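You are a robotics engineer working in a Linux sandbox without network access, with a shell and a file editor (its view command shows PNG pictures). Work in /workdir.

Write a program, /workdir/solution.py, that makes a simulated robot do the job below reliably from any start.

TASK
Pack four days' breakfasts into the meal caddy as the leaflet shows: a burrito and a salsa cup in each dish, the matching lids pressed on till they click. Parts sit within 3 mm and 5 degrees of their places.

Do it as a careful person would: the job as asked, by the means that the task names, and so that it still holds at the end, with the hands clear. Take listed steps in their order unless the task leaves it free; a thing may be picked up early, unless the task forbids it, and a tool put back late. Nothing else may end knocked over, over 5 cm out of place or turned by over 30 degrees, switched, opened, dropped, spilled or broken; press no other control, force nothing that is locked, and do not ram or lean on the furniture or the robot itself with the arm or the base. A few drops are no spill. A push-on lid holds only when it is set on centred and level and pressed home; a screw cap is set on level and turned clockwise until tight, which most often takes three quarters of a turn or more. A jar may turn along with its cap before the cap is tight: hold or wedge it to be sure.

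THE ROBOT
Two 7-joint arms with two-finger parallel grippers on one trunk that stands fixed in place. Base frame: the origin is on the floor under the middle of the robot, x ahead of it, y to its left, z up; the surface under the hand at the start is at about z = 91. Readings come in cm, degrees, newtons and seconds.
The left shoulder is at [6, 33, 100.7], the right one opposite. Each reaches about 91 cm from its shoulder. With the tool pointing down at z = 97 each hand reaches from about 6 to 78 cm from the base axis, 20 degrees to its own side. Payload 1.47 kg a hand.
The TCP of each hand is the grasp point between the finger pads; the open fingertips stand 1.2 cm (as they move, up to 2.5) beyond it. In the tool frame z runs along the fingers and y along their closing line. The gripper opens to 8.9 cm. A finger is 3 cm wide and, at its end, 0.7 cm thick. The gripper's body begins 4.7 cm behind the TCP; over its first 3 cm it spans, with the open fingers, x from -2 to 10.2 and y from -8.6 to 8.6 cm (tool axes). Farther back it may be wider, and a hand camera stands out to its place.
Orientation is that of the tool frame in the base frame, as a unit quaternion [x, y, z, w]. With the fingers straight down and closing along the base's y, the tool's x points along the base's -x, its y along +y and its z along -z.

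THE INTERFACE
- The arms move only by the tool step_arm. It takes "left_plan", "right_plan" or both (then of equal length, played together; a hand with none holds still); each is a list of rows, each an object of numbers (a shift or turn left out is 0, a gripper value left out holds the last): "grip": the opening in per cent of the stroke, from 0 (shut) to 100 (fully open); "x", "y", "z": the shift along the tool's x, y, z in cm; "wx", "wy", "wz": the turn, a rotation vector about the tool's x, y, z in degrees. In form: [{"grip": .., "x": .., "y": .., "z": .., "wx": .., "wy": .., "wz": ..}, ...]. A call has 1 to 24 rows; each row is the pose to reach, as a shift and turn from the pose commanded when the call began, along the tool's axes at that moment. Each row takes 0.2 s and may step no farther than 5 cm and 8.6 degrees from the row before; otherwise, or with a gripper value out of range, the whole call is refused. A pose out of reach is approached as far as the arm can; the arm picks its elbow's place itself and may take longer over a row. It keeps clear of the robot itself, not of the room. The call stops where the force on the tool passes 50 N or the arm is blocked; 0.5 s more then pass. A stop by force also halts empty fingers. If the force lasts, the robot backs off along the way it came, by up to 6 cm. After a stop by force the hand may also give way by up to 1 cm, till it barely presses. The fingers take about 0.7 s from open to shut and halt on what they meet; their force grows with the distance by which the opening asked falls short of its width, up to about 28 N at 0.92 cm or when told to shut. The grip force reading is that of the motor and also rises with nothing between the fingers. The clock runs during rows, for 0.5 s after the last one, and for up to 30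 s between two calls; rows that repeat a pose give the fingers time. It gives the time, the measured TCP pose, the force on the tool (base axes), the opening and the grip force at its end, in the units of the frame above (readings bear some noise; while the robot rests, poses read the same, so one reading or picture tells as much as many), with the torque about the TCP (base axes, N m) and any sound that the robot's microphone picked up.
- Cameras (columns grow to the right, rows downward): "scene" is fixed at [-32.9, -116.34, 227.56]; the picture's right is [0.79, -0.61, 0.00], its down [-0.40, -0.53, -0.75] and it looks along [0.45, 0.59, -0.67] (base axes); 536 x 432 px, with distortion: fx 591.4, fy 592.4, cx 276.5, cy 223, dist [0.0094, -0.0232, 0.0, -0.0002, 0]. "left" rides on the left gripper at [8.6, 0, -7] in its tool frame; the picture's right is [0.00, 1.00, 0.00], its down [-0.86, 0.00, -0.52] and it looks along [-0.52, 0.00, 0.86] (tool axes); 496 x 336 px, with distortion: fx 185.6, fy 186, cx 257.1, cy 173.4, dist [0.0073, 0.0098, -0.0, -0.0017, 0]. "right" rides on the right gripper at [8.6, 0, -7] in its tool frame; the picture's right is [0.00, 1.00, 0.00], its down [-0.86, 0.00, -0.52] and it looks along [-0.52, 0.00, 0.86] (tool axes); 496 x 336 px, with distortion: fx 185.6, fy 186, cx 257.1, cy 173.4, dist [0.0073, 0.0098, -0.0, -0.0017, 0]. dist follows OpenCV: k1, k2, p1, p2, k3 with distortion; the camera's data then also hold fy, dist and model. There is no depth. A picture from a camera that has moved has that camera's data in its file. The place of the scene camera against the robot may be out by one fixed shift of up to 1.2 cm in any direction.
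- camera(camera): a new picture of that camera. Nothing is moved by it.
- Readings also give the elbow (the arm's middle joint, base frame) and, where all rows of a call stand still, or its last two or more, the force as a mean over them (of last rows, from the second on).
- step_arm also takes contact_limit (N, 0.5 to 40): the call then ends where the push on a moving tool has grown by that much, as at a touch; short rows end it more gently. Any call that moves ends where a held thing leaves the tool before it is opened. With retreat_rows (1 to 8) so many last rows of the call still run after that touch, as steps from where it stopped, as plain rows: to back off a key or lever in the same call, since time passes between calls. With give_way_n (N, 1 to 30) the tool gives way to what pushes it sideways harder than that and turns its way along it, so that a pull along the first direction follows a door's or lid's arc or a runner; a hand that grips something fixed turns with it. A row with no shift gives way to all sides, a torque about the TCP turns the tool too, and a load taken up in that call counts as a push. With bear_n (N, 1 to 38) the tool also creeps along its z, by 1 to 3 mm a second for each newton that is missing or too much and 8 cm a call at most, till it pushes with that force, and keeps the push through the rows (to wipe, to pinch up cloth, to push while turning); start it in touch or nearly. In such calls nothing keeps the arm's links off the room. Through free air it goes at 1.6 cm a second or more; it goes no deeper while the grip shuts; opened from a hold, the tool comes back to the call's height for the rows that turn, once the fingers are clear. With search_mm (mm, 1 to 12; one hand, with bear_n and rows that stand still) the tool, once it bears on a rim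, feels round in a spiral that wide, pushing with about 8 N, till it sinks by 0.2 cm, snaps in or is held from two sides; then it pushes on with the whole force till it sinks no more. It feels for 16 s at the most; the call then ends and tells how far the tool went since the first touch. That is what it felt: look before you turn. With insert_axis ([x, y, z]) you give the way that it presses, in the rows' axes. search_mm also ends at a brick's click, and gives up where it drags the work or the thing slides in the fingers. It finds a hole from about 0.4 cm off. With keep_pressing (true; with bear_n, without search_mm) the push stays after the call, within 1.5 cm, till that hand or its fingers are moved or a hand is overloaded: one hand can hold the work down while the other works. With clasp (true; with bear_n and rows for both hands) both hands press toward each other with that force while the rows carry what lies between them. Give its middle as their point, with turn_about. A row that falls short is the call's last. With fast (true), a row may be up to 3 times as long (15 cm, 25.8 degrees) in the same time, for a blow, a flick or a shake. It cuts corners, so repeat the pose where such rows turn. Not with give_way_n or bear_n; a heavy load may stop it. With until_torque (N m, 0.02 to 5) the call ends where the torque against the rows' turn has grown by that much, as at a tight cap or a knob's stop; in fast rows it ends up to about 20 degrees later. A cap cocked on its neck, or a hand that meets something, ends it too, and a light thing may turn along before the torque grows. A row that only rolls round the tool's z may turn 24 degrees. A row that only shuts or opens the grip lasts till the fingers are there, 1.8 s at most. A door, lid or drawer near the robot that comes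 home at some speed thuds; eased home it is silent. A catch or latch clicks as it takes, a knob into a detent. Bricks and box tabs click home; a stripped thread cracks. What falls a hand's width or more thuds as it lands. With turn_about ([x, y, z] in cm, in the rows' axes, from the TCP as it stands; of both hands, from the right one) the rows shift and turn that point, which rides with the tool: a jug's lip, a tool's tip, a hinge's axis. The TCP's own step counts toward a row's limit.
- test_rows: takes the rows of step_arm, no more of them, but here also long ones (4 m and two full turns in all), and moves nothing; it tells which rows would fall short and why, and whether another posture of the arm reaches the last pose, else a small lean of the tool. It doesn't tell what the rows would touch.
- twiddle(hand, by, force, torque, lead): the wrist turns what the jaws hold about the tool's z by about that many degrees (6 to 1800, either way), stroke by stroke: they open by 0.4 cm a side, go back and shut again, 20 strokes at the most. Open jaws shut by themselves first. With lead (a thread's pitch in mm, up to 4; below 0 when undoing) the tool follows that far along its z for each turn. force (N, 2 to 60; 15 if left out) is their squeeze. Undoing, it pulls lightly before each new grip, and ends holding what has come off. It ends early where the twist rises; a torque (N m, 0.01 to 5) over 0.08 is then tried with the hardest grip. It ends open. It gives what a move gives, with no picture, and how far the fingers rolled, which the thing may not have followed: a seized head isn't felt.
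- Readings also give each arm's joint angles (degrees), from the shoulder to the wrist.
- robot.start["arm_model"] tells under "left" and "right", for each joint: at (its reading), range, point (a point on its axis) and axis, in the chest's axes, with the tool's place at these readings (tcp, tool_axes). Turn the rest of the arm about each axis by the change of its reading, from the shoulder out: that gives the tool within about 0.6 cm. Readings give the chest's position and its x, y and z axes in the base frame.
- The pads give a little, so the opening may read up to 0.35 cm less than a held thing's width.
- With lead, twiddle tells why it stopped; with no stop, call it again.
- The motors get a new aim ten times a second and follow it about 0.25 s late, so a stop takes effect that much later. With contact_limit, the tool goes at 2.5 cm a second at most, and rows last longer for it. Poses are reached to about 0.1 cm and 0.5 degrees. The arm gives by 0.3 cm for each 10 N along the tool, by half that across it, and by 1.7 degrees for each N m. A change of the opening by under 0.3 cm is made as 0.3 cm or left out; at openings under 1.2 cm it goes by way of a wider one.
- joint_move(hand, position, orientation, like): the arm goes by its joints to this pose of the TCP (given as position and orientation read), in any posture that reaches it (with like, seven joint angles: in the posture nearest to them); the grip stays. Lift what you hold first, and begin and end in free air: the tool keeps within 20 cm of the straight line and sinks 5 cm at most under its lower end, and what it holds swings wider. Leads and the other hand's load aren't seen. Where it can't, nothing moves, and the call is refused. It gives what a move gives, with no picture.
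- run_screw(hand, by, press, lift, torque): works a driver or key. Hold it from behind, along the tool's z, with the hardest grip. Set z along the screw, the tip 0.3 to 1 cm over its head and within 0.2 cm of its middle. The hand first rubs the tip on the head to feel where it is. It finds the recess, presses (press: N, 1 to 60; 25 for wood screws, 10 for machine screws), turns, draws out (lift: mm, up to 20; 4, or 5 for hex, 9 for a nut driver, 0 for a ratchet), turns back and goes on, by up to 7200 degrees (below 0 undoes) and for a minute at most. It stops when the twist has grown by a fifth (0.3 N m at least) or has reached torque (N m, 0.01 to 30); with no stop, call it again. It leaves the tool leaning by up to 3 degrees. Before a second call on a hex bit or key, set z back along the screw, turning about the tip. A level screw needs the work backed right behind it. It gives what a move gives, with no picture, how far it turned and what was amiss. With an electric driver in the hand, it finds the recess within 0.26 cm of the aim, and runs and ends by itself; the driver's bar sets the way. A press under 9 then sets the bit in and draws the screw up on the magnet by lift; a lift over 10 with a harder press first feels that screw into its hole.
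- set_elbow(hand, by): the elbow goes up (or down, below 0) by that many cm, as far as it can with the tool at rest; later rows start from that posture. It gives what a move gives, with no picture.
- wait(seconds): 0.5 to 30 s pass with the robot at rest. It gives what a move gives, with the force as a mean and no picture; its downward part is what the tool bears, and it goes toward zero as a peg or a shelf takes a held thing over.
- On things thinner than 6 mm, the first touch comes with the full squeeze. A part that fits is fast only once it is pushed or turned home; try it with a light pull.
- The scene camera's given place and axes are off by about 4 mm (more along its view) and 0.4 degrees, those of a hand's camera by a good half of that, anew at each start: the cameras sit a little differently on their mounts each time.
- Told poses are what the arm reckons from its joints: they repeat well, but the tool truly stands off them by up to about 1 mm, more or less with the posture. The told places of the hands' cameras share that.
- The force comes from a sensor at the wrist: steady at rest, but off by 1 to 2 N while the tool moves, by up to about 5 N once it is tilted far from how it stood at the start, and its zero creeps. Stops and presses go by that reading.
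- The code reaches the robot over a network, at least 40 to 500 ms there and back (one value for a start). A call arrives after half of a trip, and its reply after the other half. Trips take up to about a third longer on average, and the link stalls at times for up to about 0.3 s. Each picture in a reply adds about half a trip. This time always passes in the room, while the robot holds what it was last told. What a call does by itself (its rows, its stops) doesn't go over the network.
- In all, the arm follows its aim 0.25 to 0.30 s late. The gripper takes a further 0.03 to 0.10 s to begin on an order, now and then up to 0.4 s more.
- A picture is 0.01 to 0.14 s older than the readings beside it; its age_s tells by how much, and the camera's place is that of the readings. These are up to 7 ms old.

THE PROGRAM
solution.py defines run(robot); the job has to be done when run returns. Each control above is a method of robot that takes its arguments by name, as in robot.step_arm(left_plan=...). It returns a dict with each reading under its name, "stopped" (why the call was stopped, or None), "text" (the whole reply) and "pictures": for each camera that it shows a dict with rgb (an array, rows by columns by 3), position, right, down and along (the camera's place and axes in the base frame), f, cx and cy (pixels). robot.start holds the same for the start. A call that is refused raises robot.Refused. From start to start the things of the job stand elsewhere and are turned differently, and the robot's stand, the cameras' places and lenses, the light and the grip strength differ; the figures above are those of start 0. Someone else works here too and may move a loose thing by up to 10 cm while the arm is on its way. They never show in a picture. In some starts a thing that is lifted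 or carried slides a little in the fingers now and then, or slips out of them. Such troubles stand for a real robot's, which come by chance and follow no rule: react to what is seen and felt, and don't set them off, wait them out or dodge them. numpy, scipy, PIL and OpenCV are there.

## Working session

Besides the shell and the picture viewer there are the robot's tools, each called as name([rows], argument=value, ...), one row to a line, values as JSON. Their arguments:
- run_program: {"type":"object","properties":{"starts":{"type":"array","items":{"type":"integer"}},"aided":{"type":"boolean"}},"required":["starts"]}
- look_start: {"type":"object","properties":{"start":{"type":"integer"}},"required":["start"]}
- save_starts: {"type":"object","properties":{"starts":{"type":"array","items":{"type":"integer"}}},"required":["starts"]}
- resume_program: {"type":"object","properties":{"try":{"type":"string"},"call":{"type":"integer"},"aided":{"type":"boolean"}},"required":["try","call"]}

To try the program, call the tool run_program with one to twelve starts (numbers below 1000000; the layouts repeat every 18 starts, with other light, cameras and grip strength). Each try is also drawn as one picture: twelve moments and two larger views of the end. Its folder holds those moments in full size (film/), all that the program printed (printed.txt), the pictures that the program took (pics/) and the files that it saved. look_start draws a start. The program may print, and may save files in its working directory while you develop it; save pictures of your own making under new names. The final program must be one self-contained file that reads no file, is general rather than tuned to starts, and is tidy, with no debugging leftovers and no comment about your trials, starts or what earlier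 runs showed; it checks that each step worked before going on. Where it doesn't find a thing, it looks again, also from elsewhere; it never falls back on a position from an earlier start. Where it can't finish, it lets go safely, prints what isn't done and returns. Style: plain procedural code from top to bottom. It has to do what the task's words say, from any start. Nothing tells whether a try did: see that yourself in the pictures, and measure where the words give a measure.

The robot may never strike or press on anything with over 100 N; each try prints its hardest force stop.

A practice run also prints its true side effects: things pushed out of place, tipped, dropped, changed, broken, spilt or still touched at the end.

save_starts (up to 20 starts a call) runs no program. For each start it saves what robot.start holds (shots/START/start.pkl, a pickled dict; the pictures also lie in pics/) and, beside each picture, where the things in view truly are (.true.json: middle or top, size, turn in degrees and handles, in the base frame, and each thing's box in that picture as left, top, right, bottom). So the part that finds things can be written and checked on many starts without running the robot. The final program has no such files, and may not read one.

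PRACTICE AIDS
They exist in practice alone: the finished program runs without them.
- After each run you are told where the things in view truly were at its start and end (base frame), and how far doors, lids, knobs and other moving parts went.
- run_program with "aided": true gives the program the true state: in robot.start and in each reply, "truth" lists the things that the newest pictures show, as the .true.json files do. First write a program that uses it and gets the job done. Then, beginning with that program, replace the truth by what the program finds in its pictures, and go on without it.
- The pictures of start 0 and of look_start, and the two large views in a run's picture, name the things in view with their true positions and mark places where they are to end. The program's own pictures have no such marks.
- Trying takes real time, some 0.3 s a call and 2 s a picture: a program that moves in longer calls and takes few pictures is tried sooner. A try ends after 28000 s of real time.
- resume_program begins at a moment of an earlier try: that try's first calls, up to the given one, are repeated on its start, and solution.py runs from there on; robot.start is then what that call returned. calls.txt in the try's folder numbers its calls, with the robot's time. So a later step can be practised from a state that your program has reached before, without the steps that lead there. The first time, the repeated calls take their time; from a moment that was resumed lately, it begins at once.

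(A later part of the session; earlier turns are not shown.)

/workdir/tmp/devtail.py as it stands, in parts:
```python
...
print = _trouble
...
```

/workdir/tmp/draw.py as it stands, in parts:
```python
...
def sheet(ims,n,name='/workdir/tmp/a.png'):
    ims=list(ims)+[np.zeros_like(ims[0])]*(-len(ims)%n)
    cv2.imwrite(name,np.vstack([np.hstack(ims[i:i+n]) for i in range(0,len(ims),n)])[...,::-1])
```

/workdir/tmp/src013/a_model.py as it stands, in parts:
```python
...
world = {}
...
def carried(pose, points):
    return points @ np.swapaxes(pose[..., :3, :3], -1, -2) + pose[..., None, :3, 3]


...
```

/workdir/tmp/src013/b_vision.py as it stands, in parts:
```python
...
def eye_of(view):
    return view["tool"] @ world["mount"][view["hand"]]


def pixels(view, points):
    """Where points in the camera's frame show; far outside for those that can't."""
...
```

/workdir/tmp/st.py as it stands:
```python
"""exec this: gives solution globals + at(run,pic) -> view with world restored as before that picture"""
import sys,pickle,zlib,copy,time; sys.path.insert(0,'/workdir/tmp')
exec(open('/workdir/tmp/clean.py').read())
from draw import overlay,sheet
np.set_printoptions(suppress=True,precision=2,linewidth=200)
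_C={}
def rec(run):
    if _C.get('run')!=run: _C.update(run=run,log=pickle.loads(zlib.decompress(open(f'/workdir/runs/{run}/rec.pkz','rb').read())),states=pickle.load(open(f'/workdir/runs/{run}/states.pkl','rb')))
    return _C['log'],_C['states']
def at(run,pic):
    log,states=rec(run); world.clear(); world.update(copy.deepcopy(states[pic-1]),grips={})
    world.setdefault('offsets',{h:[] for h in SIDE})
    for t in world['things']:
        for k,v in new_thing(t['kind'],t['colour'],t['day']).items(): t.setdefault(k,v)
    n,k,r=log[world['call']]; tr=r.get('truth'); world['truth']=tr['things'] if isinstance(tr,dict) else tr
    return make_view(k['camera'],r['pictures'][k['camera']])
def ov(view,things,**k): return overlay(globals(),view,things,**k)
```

View /workdir/runs/013_start52/film.png

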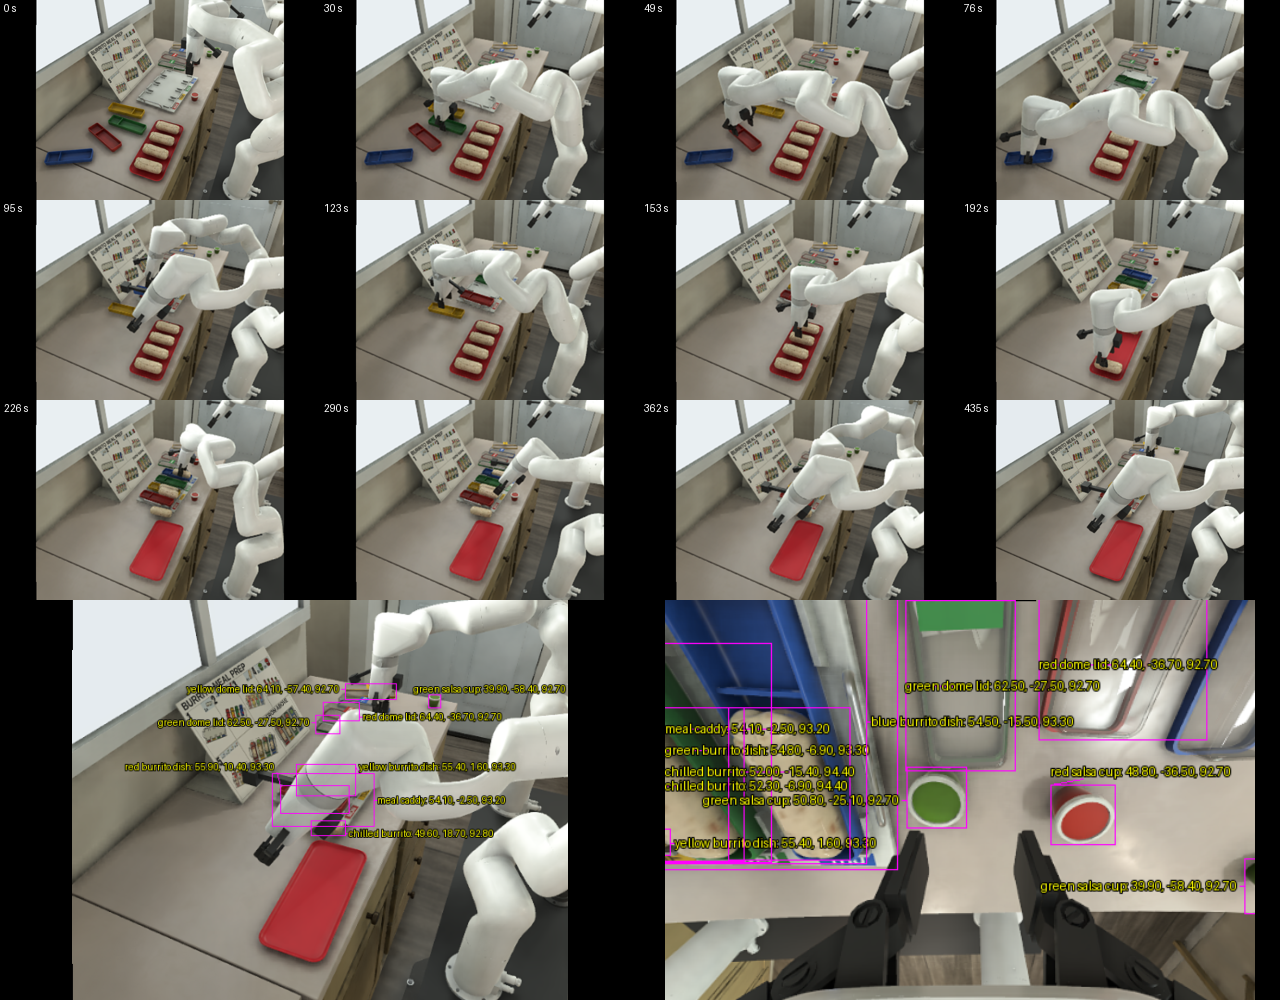

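```bash
cd /workdir && F="follow\|gap\|pic\|fingers \[\|held\|DOUBT\|no grip\|find.*False\|UNREACH"; echo 53; tmp/lg 013_start53 170 450 "$F" | cut -c1-130| head -24; echo 66;  tmp/lg 013_start66 150 450 "$F" | cut -c1-130 | head -30; echo real; for r in runs/01[023]*; do grep -h -B3 -A7 "slipped" $r/out.txt | grep "slipped\|True\|fingers\|lower" | cut -c1-110 | sed 's/  */ /g'; done
```

```text
53
 172.0 TESTOFF THU burrito
 175.3 TESTDROP THU burrito (50.86 -11.17 6.63 y-89.0 t0.3)
 175.3 TROUBLE THU burrito: test drop
 179.1 find THU burrito True (47.81 -6.48 1.60 y-89.0 t0.0) .00 .92 s0.00 e [.01 -.08 0 ] dyaw .0 tilt 0
 179.1 PLAN TUE burrito try 1 left cost .3 take (43.33 39.18 3.90 y-177.9 t0.0) put (48.25 1.86 5.10 y-179.4 t0.0) 
 197.9 lower .01 free [.09 .06 -1. .16 .34 -.04]
 202.8 put TUE burrito [.05 -.07 0 -.5 ] .86 e [-.06 .02 0 ] dyaw -.6 tilt 0
 202.8 PLAN MON burrito try 1 left cost .3 take (42.86 46.50 3.90 y-174.0 t0.0) put (48.34 10.41 5.10 y-179.1 t0.0) 
 213.7 TESTOFF MON burrito
 222.7 lower -.02 free [.03 -.01 -.82 -.08 .22 -.16]
 227.6 put MON burrito [0 -.46 0 .02] .92 e [0 -.01 0 ] dyaw .0 tilt 0
 229.8 find THU burrito True (47.77 -6.50 1.60 y-88.6 t0.0) .88 s0.00 e [-.03 -.1 0 ] dyaw .4 tilt 0
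 229.8 PLAN WED burrito try 1 left cost 6.7 take (44.29 24.53 3.90 y-176.9 t0.0) put (48.42 -6.70 5.10 y-179.1 t0.0) 
 244.7 lower 2.7 touch [0 .03 -3.55 -.19 .44 .21]
 249.8 lower 2.71 touch [-.03 -.02 -3.56 -.07 .44 -.38]
 255.1 lower 2.69 touch [.05 .09 -3.54 -.29 .21 .15]
 260.5 lower 2.7 touch [.03 .08 -3.55 .18 .09 .11]
 265.6 lower 2.67 touch [-.01 .05 -3.52 -.17 -.04 .2 ]
 270.4 lower 2.68 touch [-.03 .1 -3.53 .29 -.05 -.09]
 275.6 lower 2.67 touch [.01 .07 -3.52 -.17 -.04 .05]
 279.9 find THU burrito True (42.32 -6.11 1.60 y-87.4 t0.0) .58 .49 .03 .04 .50 .31 s0.00 
 279.9 put WED burrito LOST [0 .06 0 -.1 ] .46 e [.73 -.21 0 ] dyaw -.3 tilt 0
 282.1 find WED burrito True (45.41 1.21 1.20 y-90.1 t0.0) .40 .23 .41 .17 .56 .58 s0.00 e [-2.99 -.69 -.4 ] dyaw -1.1 tilt 0
 285.6 FALLEN THU burrito False (42.32 -6.11 1.60 y-87.4 t0.0) .00 .02 .17 .20 .14 .32 
66
 157.8 TESTOFF THU burrito
 168.4 lower -.03 free [.02 0 -.82 -.13 -.11 .08]
 173.3 put THU burrito [.1 -.52 0 .94] .74 e [-.17 -.05 0 ] dyaw .7 tilt 0
 173.3 PLAN MON burrito try 1 left cost .3 take (44.36 48.66 3.90 y179.2 t0.0) put (50.07 15.21 5.10 y177.6 t0.0) 
 196.1 lower -.01 free [-.03 .09 -.86 -.01 .1 -.37]
 200.4 put MON burrito [.12 -.03 0 .57] .92 e [-.14 -.04 0 ] dyaw .0 tilt 0
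 200.4 PLAN WED burrito try 1 left cost .4 take (44.27 55.94 3.90 y-176.8 t0.0) put (49.19 -2.07 5.10 y177.0 t0.0) 
 214.1 TESTDROP WED burrito (48.91 18.51 6.65 y-90.5 t0.4)
 214.1 TROUBLE WED burrito: test drop
 220.2 FALLEN WED burrito False (48.91 18.51 6.65 y-90.5 t0.4) .31 .31 .31 .31 .17 .19 
 223.6 FALLEN WED burrito False (48.91 18.51 6.65 y-90.5 t0.4) .47 .47 .27 .29 .64 .78 
 227.0 FALLEN WED burrito False (48.91 18.51 6.65 y-90.5 t0.4) .18 .19 .88 .84 .27 .58 
 231.9 find WED burrito True (48.25 20.20 1.20 y-92.7 t0.0) .61 .52 .02 .61 .28 .05 s0.00 e [-.25 -2.6 -2.8 ] dyaw -.7 tilt 0
 238.2 PLAN THU burrito try 2 right cost 23.7 take (48.23 -10.75 5.75 y178.7 t0.0) put (48.75 -10.67 5.75 y177.7 t0.0) 
 257.4 lower -.0 free [.01 .02 -.18 .11 -.24 -.25]
 263.7 put THU burrito [.11 -.03 0 1.22] .69 e [-.15 .01 0 ] dyaw .9 tilt 0
 269.0 TROUBLE DEV ABORT
real
 441.6 fingers [ 0. -0.26 -0.29 -1.98 0.03] 0.96
 444.1 TROUBLE MON lid: it slipped out of the fingers
 447.4 find MON lid True (66.29 -34.80 0.00 y-96.8 t0.0) 0.00 0.95 s0.21 est-true [-0.11 -0. 0. ] dyaw 0.2
 131.5 fingers [ 0.14 -0.04 -0.02 0.26 -0.36] 0.94
 135.1 TROUBLE WED dish: it slipped out of the fingers
 138.7 find WED dish True (67.11 45.54 -0.00 y-118.1 t0.0) 0.00 0.92 s0.22 est-true [-0.09 0.04 -0. ] dyaw -
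 565.0 fingers [ 0.02 -0.05 0.05 0.12 0.05] 0.88
 568.8 TROUBLE THU lid: it slipped out of the fingers
 573.4 find THU lid True (58.46 -39.92 -0.00 y-68.7 t0.0) 0.00 0.95 s0.38 
 227.0 fingers [ 0.09 -0.12 -0.14 0.78 0.41] 0.89
 228.4 TROUBLE THU burrito: it slipped out of the fingers
 232.4 find THU burrito True (54.51 -10.10 1.60 y-95.4 t0.0) 0.91 s0.00 est-true [-0.19 -0. 0. ] dyaw -0.4
 775.2 fingers [-0.02 0.03 0.02 -0.8 0.01] 0.96 0.96
 777.7 TROUBLE TUE cup: it slipped out of the fingers
 781.5 find TUE cup True (39.46 -41.33 0.00 y25.7 t0.0) 0.94 s0.00 est-true [-0.04 0.07 0.05] dyaw 0.0 tilt 
 123.2 fingers [ 0.01 -0.01 0.01 0.03 0.01] 0.96 0.96
 125.7 TROUBLE WED dish: it slipped out of the fingers
 130.1 find WED dish True (51.91 -2.23 1.20 y-92.9 t0.0) 0.94 s0.74 est-true [ 0.01 -0.03 -0. ] dyaw 0.1 tilt
```

```bash
cd /workdir && F="follow\|gap\|pic\|fingers \[\|held\|DOUBT\|no grip\|find.*False\|FALLEN.*False\|UNREACH\|test drop"; tmp/lg 013_start60 25 830 "$F" | cut -c1-125| head -90
```

```text
 26.6 PLAN MON dish try 1 left cost .2 take (61.53 35.89 2.84 y178.7 t0.0) put (51.23 4.69 4.04 y176.4 t0.0) 
 38.5 TESTDROP MON dish (52.50 8.65 6.14 y-93.2 t0.5)
 42.5 find MON dish True (53.77 13.40 .00 y-88.5 t0.0) .01 .90 s0.17 e [-.03 0 . ] dyaw -.5 tilt 0
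 42.5 PLAN WED dish try 1 left cost .4 take (59.85 53.80 2.84 y-144.5 t0.0) put (50.08 -12.56 4.04 y176.2 t0.0) 
 56.0 TESTDROP WED dish (51.58 -3.71 6.34 y-88.5 t0.2)
 62.9 FALLEN WED dish True (52.20 .33 2.10 y-86.5 t0.5) .05 .97 .97 .97 .97 .97 e [-.01 -.07 0 ] dyaw -.5 tilt 0
 70.0 PLAN WED dish try 3 right cost .4 take (52.17 .33 4.94 y-176.5 t0.5) put (50.07 -12.60 4.04 y176.2 t0.0) 
 87.3 lower -.06 touch [.1 -.03 .06 .15 .36 .06]
 93.1 put WED dish [-.08 .03 0 -.09] .96 e [. .15 0 ] dyaw .2 tilt 0
 97.0 PLAN THU dish try 1 left cost 1.7 take (57.31 27.22 3.19 y179.8 t18.0) put (49.04 -20.98 4.39 y176.3 t18.0) 
 116.9 lower -.01 touch [.01 .01 .01 -.08 0 -.13]
 122.0 put THU dish [0 .05 0 .19] .76 e [-.01 -.02 0 ] dyaw -.5 tilt 0
 122.0 PLAN TUE dish try 1 left cost 32.8 take (63.12 19.86 3.28 y-177.2 t39.0) put (56.14 -4.30 4.48 y176.4 t39.0) 
 135.2 TESTDROP TUE dish (51.91 .01 6.14 y-92.2 t0.2)
 140.6 FALLEN TUE dish True (53.08 3.05 2.09 y-97.5 t0.5) .04 .97 .97 .97 .69 .97 e [-.03 -.04 -.01] dyaw -.5 tilt 0
 140.6 PLAN TUE dish try 3 left cost .4 take (53.07 3.07 4.92 y172.4 t0.5) put (50.67 -3.97 4.04 y176.1 t0.0) 
 157.3 lower -.04 free [-.01 .02 .04 -.07 .14 .07]
 162.4 put TUE dish [0 .01 0 -.13] .96 e [-.04 .04 0 ] dyaw .2 tilt 0
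 162.4 PLAN MON dish try 3 left cost 21.6 take (58.57 13.49 3.26 y-177.8 t25.0) put (56.68 4.27 4.46 y176.3 t25.0) 
 183.1 TROUBLE MON dish: it can't be lined up with its place
 195.9 find caddy True (47.62 -19.55 .00 y-91.8 t0.0) .08 .82 s0.00 e [.12 -.05 .05] dyaw .2 tilt 0
 198.9 find MON dish True (31.57 -7.01 .00 y4.6 t0.0) .16 .89 s0.14 e [.07 -.01 0 ] dyaw -.4 tilt 0
 205.4 PLAN MON dish try 6 right cost 1.1 take (31.59 -7.25 3.06 y-85.4 t10.0) put (48.63 -6.70 4.26 y178.2 t10.0) 
 225.4 lower .59 touch [.12 -.08 -.58 -.48 .07 -.12]
 233.5 lower .03 touch [.04 -.01 -.02 .11 .06 -.36]
 238.0 put MON dish [-.08 .02 0 .12] .67 e [-.08 .1 0 ] dyaw .3 tilt 0
 243.6 PLAN TUE burrito try 1 left cost .4 take (39.53 34.88 3.90 y177.4 t0.0) put (46.06 -15.18 5.10 y178.6 t0.0) 
 254.7 TESTDROP TUE burrito (45.44 1.64 6.14 y-90.9 t0.1)
 258.6 find TUE burrito True (44.91 5.04 -.00 y-90.4 t0.0) .02 .91 s0.00 e [.01 -.16 0 ] dyaw .6 tilt 0
 263.3 PLAN TUE burrito try 3 right cost .5 take (44.91 5.04 3.50 y179.6 t0.0) put (46.06 -15.18 5.10 y178.6 t0.0) 
 282.6 lower -.03 free [-.04 -.02 -.87 -.2 -.2 .33]
 287.4 put TUE burrito [.02 -.1 0 -2.04] .91 e [-.07 .03 0 ] dyaw -.6 tilt 0
 291.7 PLAN MON burrito try 1 left cost .4 take (39.55 20.69 3.90 y178.5 t0.0) put (46.29 -6.44 5.10 y178.5 t0.0) 
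 301.9 TESTDROP MON burrito (43.44 8.95 5.95 y-90.7 t0.5)
 305.8 find MON burrito True (42.25 1.85 -.00 y-85.1 t0.0) .00 .74 .03 .53 .08 .02 s0.00 e [-.05 -.35 -.3 ] dyaw 2.9 tilt 90
 310.9 PLAN MON burrito try 3 right cost 12.5 take (42.49 1.87 3.91 y4.9 t25.0) put (46.54 -6.45 5.51 y-1.5 t25.0) 
 326.4 find MON burrito True (42.38 2.25 -.00 y-88.5 t0.0) .72 .71 .00 .09 .04 .13 s0.00 e [.08 .05 -.3 ] dyaw -.5 tilt 90
 331.8 PLAN WED burrito try 1 left cost 3.0 take (39.27 28.04 4.31 y-178.0 t25.0) put (45.44 -23.69 5.51 y178.4 t25.0) 
 340.6 TESTOFF WED burrito
 350.5 lower .01 free [.3 0 -.82 -.2 .02 .12]
 355.0 put WED burrito [.06 -.47 0 .58] .87 e [.02 -.07 0 ] dyaw .1 tilt 0
 355.0 PLAN THU burrito try 1 left cost 15.1 take (39.37 42.71 3.90 y-177.1 t0.0) put (47.07 10.45 3.50 y180.0 t0.0) RELAY
 378.3 lower .01 touch [-.01 .06 -.01 .13 .23 .06]
 383.3 put THU burrito [-42.84 -.31 -1.6 3. ] .93 e [-.08 .02 0 ] dyaw .6 tilt 0
 387.3 PLAN THU burrito try 2 right cost .3 take (47.02 10.42 3.50 y-179.4 t0.0) put (45.50 -32.39 5.10 y177.6 t0.0) 
 408.2 lower .01 free [.01 .01 -.91 -.46 -.13 .28]
 413.0 put THU burrito [.09 -.1 0 .53] .81 e [-.05 .02 0 ] dyaw .4 tilt 0
 413.0 PLAN MON burrito try 5 right cost 13.8 take (42.22 1.96 3.85 y3.5 t18.0) put (46.69 -6.43 5.45 y-1.7 t18.0) 
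 428.7 find MON burrito True (42.42 2.19 -.00 y-89.0 t0.0) .77 s0.00 e [.12 -.01 -.3 ] dyaw -1.0 tilt 90
 428.7 PLAN WED burrito try 2 right cost 23.5 take (45.25 -23.76 5.75 y179.2 t0.0) put (45.70 -23.67 5.75 y178.4 t0.0) 
 448.8 lower -.09 free [-.05 .04 -.08 .15 .11 .54]
 453.2 put WED burrito [.06 -.04 0 .12] .92 e [-.06 .02 0 ] dyaw .7 tilt 0
 453.2 PLAN MON burrito try 7 right cost 23.4 take (42.66 2.19 3.87 y-179.0 t20.0) put (46.65 -6.43 5.47 y178.3 t20.0) 
 461.4 TROUBLE MON burrito: the fingers didn't close on it
 467.3 find MON burrito True (42.37 2.28 -.00 y-88.6 t0.0) .82 s0.00 e [.07 .08 -.3 ] dyaw -.6 tilt 90
 474.4 PLAN MON burrito try 9 right cost 55.0 take (42.62 2.29 3.87 y-178.6 t20.0) put (46.65 -6.43 5.47 y178.3 t20.0) 
 481.9 TROUBLE MON burrito: the fingers met something on the way down
 487.8 find MON burrito True (42.38 2.23 -.00 y-87.9 t0.0) .84 s0.00 e [.08 .03 -.3 ] dyaw .1 tilt 90
 495.0 PLAN MON burrito try 11 right cost 53.4 take (42.62 2.23 3.87 y-177.9 t20.0) put (46.65 -6.43 5.47 y178.3 t20.0) 
 504.4 TROUBLE MON burrito: the fingers didn't close on it
 510.2 find MON burrito True (42.38 2.26 -.00 y-88.9 t0.0) .82 s0.00 e [.08 .06 -.3 ] dyaw -.9 tilt 90
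 517.3 PLAN MON burrito try 13 right cost 50.3 take (42.63 2.27 3.87 y-178.9 t20.0) put (46.51 -6.43 5.47 y178.7 t20.0) 
 525.0 TROUBLE MON burrito: the fingers met something on the way down
 531.5 find MON burrito True (42.35 2.24 -.00 y-88.5 t0.0) .80 s0.00 e [.05 .04 -.3 ] dyaw -.5 tilt 90
 531.5 PLAN WED cup try 1 right cost .0 take (37.70 -51.21 4.54 y150.8 t0.0) put (54.81 -23.95 6.14 y-166.4 t0.0) 
 547.0 TESTDROP WED cup (46.70 -28.19 7.14 y37.4 t0.3)
 552.3 FALLEN WED cup True (45.51 -32.15 5.15 y1.8 t0.6) .98 .98 .98 .98 .50 .54 e [0 .05 0 ] dyaw .0 tilt 0
 555.9 find THU cup True (43.22 -62.06 .00 y-1.4 t0.0) .94 s0.00 e [.02 .04 .05] dyaw .0 tilt 0
 555.9 PLAN WED cup try 3 right cost .0 take (45.47 -32.15 9.68 y-178.2 t0.6) put (54.81 -23.95 6.14 y-166.4 t0.0) 
 576.6 lower .02 touch [.06 .03 -.02 .35 .23 .49]
 581.4 put WED cup [-.08 .01 0 104.56] .97 e [-.06 .08 .05] dyaw .0 tilt 0
 581.4 PLAN THU cup try 2 right cost .1 take (43.22 -62.06 4.54 y148.6 t0.0) put (54.65 -32.71 6.14 y177.5 t0.0) 
 601.0 lower .01 touch [.01 .03 -.01 .04 .05 .44]
 605.9 put THU cup [.03 -.08 0 119.67] .97 e [-.01 .13 .05] dyaw .0 tilt 0
 605.9 PLAN MON cup try 1 right cost .0 take (33.30 -38.39 4.54 y165.6 t0.0) put (55.42 -6.60 6.14 y-151.1 t0.0) 
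 614.3 TESTOFF MON cup
 617.5 TESTDROP MON cup (48.90 -9.16 6.59 y43.7 t0.1)
 650.2 TROUBLE MON cup: the MON cup can't be found
 686.1 TROUBLE MON cup: the MON cup can't be found
 718.3 TROUBLE MON cup: the MON cup can't be found
 752.7 TROUBLE MON cup: the MON cup can't be found
 752.7 PLAN TUE cup try 1 right cost .0 take (31.26 -58.95 4.54 y133.6 t0.0) put (55.19 -15.41 6.14 y-166.6 t0.0) 
 764.1 TESTDROP TUE cup (39.15 -39.41 6.84 y25.8 t0.4)
 768.0 find TUE cup True (40.07 -39.22 .00 y26.2 t0.0) .94 s0.00 e [-.03 .08 .05] dyaw .0 tilt 0
 768.0 PLAN TUE cup try 3 right cost .1 take (40.07 -39.22 4.54 y176.2 t0.0) put (55.19 -15.41 6.14 y-166.6 t0.0) 
 777.7 TROUBLE TUE cup: it slipped out of the fingers
 781.5 find TUE cup True (39.46 -41.33 .00 y25.7 t0.0) .94 s0.00 e [-.04 .07 .05] dyaw .0 tilt 0
 781.5 PLAN TUE cup try 5 right cost .8 take (39.46 -41.33 4.54 y175.7 t0.0) put (55.19 -15.41 6.14 y-166.6 t0.0) 
 800.1 lower .06 touch [.05 -.01 -.06 -.01 .2 -.12]
 804.9 put TUE cup [-.05 .01 0 134.82] .97 e [-.01 .13 .05] dyaw .0 tilt 0
```

```bash
cd /workdir
cat tmp/draw.py; ls runs/013*/states.pkl; grep -h -A3 "TROUBLE MON burrito: test\|TROUBLE WED burrito: test\|TROUBLE MON cup: test\|TROUBLE TUE burrito: test" runs/013_start{52,60,66}/out.txt | grep "pic\|TROU"; grep -A12 "PLAN MON burrito try 7" runs/013_start60/out.txt | grep pic
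```

```text
import numpy as np, cv2
def overlay(G,view,things,zoom=3,reach=.15,crop=None):
    """G: solution globals"""
    im=cv2.resize(view['rgb'],None,fx=zoom,fy=zoom,interpolation=cv2.INTER_CUBIC); rec=[]; fe=G['find_edges']
    def spy(v,spots,normals,colour,radius):
        m,r=fe(v,spots,normals,colour,radius); rec.append((spots,normals,m)); return m,r
    G['find_edges']=spy
    for t in things: G['observe_thing'](t,t['pose'],[view],reach)
    G['find_edges']=fe
    for sp,n,m in rec:
        for s,nn,mm in zip(sp,n,m):
            p=lambda q:tuple(np.int32((q+.5)*zoom))
            if np.isnan(mm): cv2.circle(im,p(s),1,(0,0,0),-1)
            elif abs(mm)<1: cv2.circle(im,p(s+nn*mm),1,(0,255,255),-1)
            else: cv2.line(im,p(s),p(s+nn*mm),(255,0,255),1)
    if crop and rec:
        c=np.vstack([r[0] for r in rec]); c=(c.min(0)+c.max(0))/2*zoom; im=cv2.getRectSubPix(im,crop,tuple(map(float,c)))
    elif crop: im=np.zeros((crop[1],crop[0],3),np.uint8)
    return im
def sheet(ims,n,name='/workdir/tmp/a.png'):
    ims=list(ims)+[np.zeros_like(ims[0])]*(-len(ims)%n)
    cv2.imwrite(name,np.vstack([np.hstack(ims[i:i+n]) for i in range(0,len(ims),n)])[...,::-1])
 160.0 TROUBLE MON burrito: test drop
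 163.6   pic 30 call 112
 201.0 TROUBLE WED burrito: test drop
 205.5   pic 37 call 141
 254.7 TROUBLE TUE burrito: test drop
 258.6   pic 47 call 171
 301.9 TROUBLE MON burrito: test drop
 305.8   pic 54 call 204
 617.5 TROUBLE MON cup: test drop
 621.7   pic 104 call 411
 144.5 TROUBLE TUE burrito: test drop
 148.6   pic 26 call 93
 214.1 TROUBLE WED burrito: test drop
 218.4   pic 37 call 139
 457.2   pic 77 call 298
 465.8   pic 78 call 304
 467.3   pic 79 call 306ls: cannot access 'runs/013*/states.pkl': No such file or directory
```

```bash
cd /workdir && cat tmp/replay.py; for i in $(seq 50); do pgrep -f replay.py >/dev/null || break; sleep 10; done; ls runs/013*/states.pkl
```

```text
"""replay.py run code maxpics : replays recorded replies, dumps world state at each picture to runs/<run>/states.pkl"""
import sys,pickle,zlib,copy,io
run,code,mx=sys.argv[1],sys.argv[2],int(sys.argv[3])
G={}; exec(open(code).read(),G)
log=pickle.loads(zlib.decompress(open(f'/workdir/runs/{run}/rec.pkz','rb').read())); states=[]
class R:
    start=log[0]; i=0
    class Refused(Exception): pass
    def __getattr__(s,name):
        def g(**k):
            R.i+=1; n,kk,r=log[R.i]
            if n!=name: print('diverged',R.i); raise SystemExit
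            if name=='camera':
                w=G['world']; states.append(copy.deepcopy({k:v for k,v in w.items() if k not in('robot','grips','reading')})|{'reading':{k:v for k,v in w['reading'].items() if k!='pictures'},'call':R.i})
                for t in states[-1]['things']: t.pop('faces')
                if len(states)>=mx: raise SystemExit
            if isinstance(r,str): raise R.Refused(r)
            return r
        return g
try: G['run'](R(),io.StringIO())
finally: pickle.dump(states,open(f'/workdir/runs/{run}/states.pkl','wb'))
runs/013_start52/states.pkl
runs/013_start53/states.pkl
runs/013_start60/states.pkl
runs/013_start66/states.pkl
```

```bash
cd /workdir && cat > tmp/t1.py <<'E'
exec(open('/workdir/tmp/st.py').read())
ims=[]
for run,pic,kind,xy in [('013_start60',47,'burrito',(44.9,5)),('013_start52',30,'burrito',(49.5,18.7)),('013_start60',54,'burrito',(42.3,2)),('013_start60',77,'burrito',(42.3,2)),('013_start66',26,'burrito',(49,22.7)),('013_start52',37,'burrito',(51,6)),('013_start60',104,'cup',(48.9,-6.9)),('013_start60',105,'cup',(48.9,-6.9))]:
    v=at(run,pic); x=min([x for x in world['truth'] if x['name'].endswith(kind)],key=lambda x:norm(np.array(x['centre'][:2])-xy))
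    print(run,pic,x['centre'],x['yaw'],x['tilt'],x.get('size'))
    p=pixels(v,carried(inv(eye_of(v)),np.array([x['centre']])))[0]
    ims.append(cv2.resize(cv2.getRectSubPix(v['rgb'],(100,130),tuple(map(float,p))),None,fx=3,fy=3,interpolation=cv2.INTER_CUBIC))
sheet(ims,4)
print(x)
E
python3 tmp/t1.py
```

```text
013_start60 47 [44.9, 5.2, 92.8] -1.0 0 [11.2, 4.2, 3.6]
013_start52 30 [49.6, 18.7, 92.8] 5.0 180 [11.2, 4.2, 3.6]
013_start60 54 [42.3, 2.2, 93.1] 2.0 90 [11.2, 4.2, 3.6]
013_start60 77 [42.3, 2.2, 93.1] 2.0 90 [11.2, 4.2, 3.6]
013_start66 26 [49.0, 22.7, 93.0] 3.0 32 [11.2, 4.2, 3.6]
013_start52 37 [51.0, 6.2, 95.6] -3.0 12 [11.2, 4.2, 3.6]
013_start60 104 [48.9, -6.9, 94.5] -42.0 78 [4.4, 4.4, 3.5]
013_start60 105 [48.9, -6.9, 94.5] -42.0 78 [4.4, 4.4, 3.5]
{'name': 'red salsa cup', 'centre': [48.9, -6.9, 94.5], 'size': [4.4, 4.4, 3.5], 'yaw': -42.0, 'tilt': 78, 'foot_top_z': [91.5, 97.5]}
```

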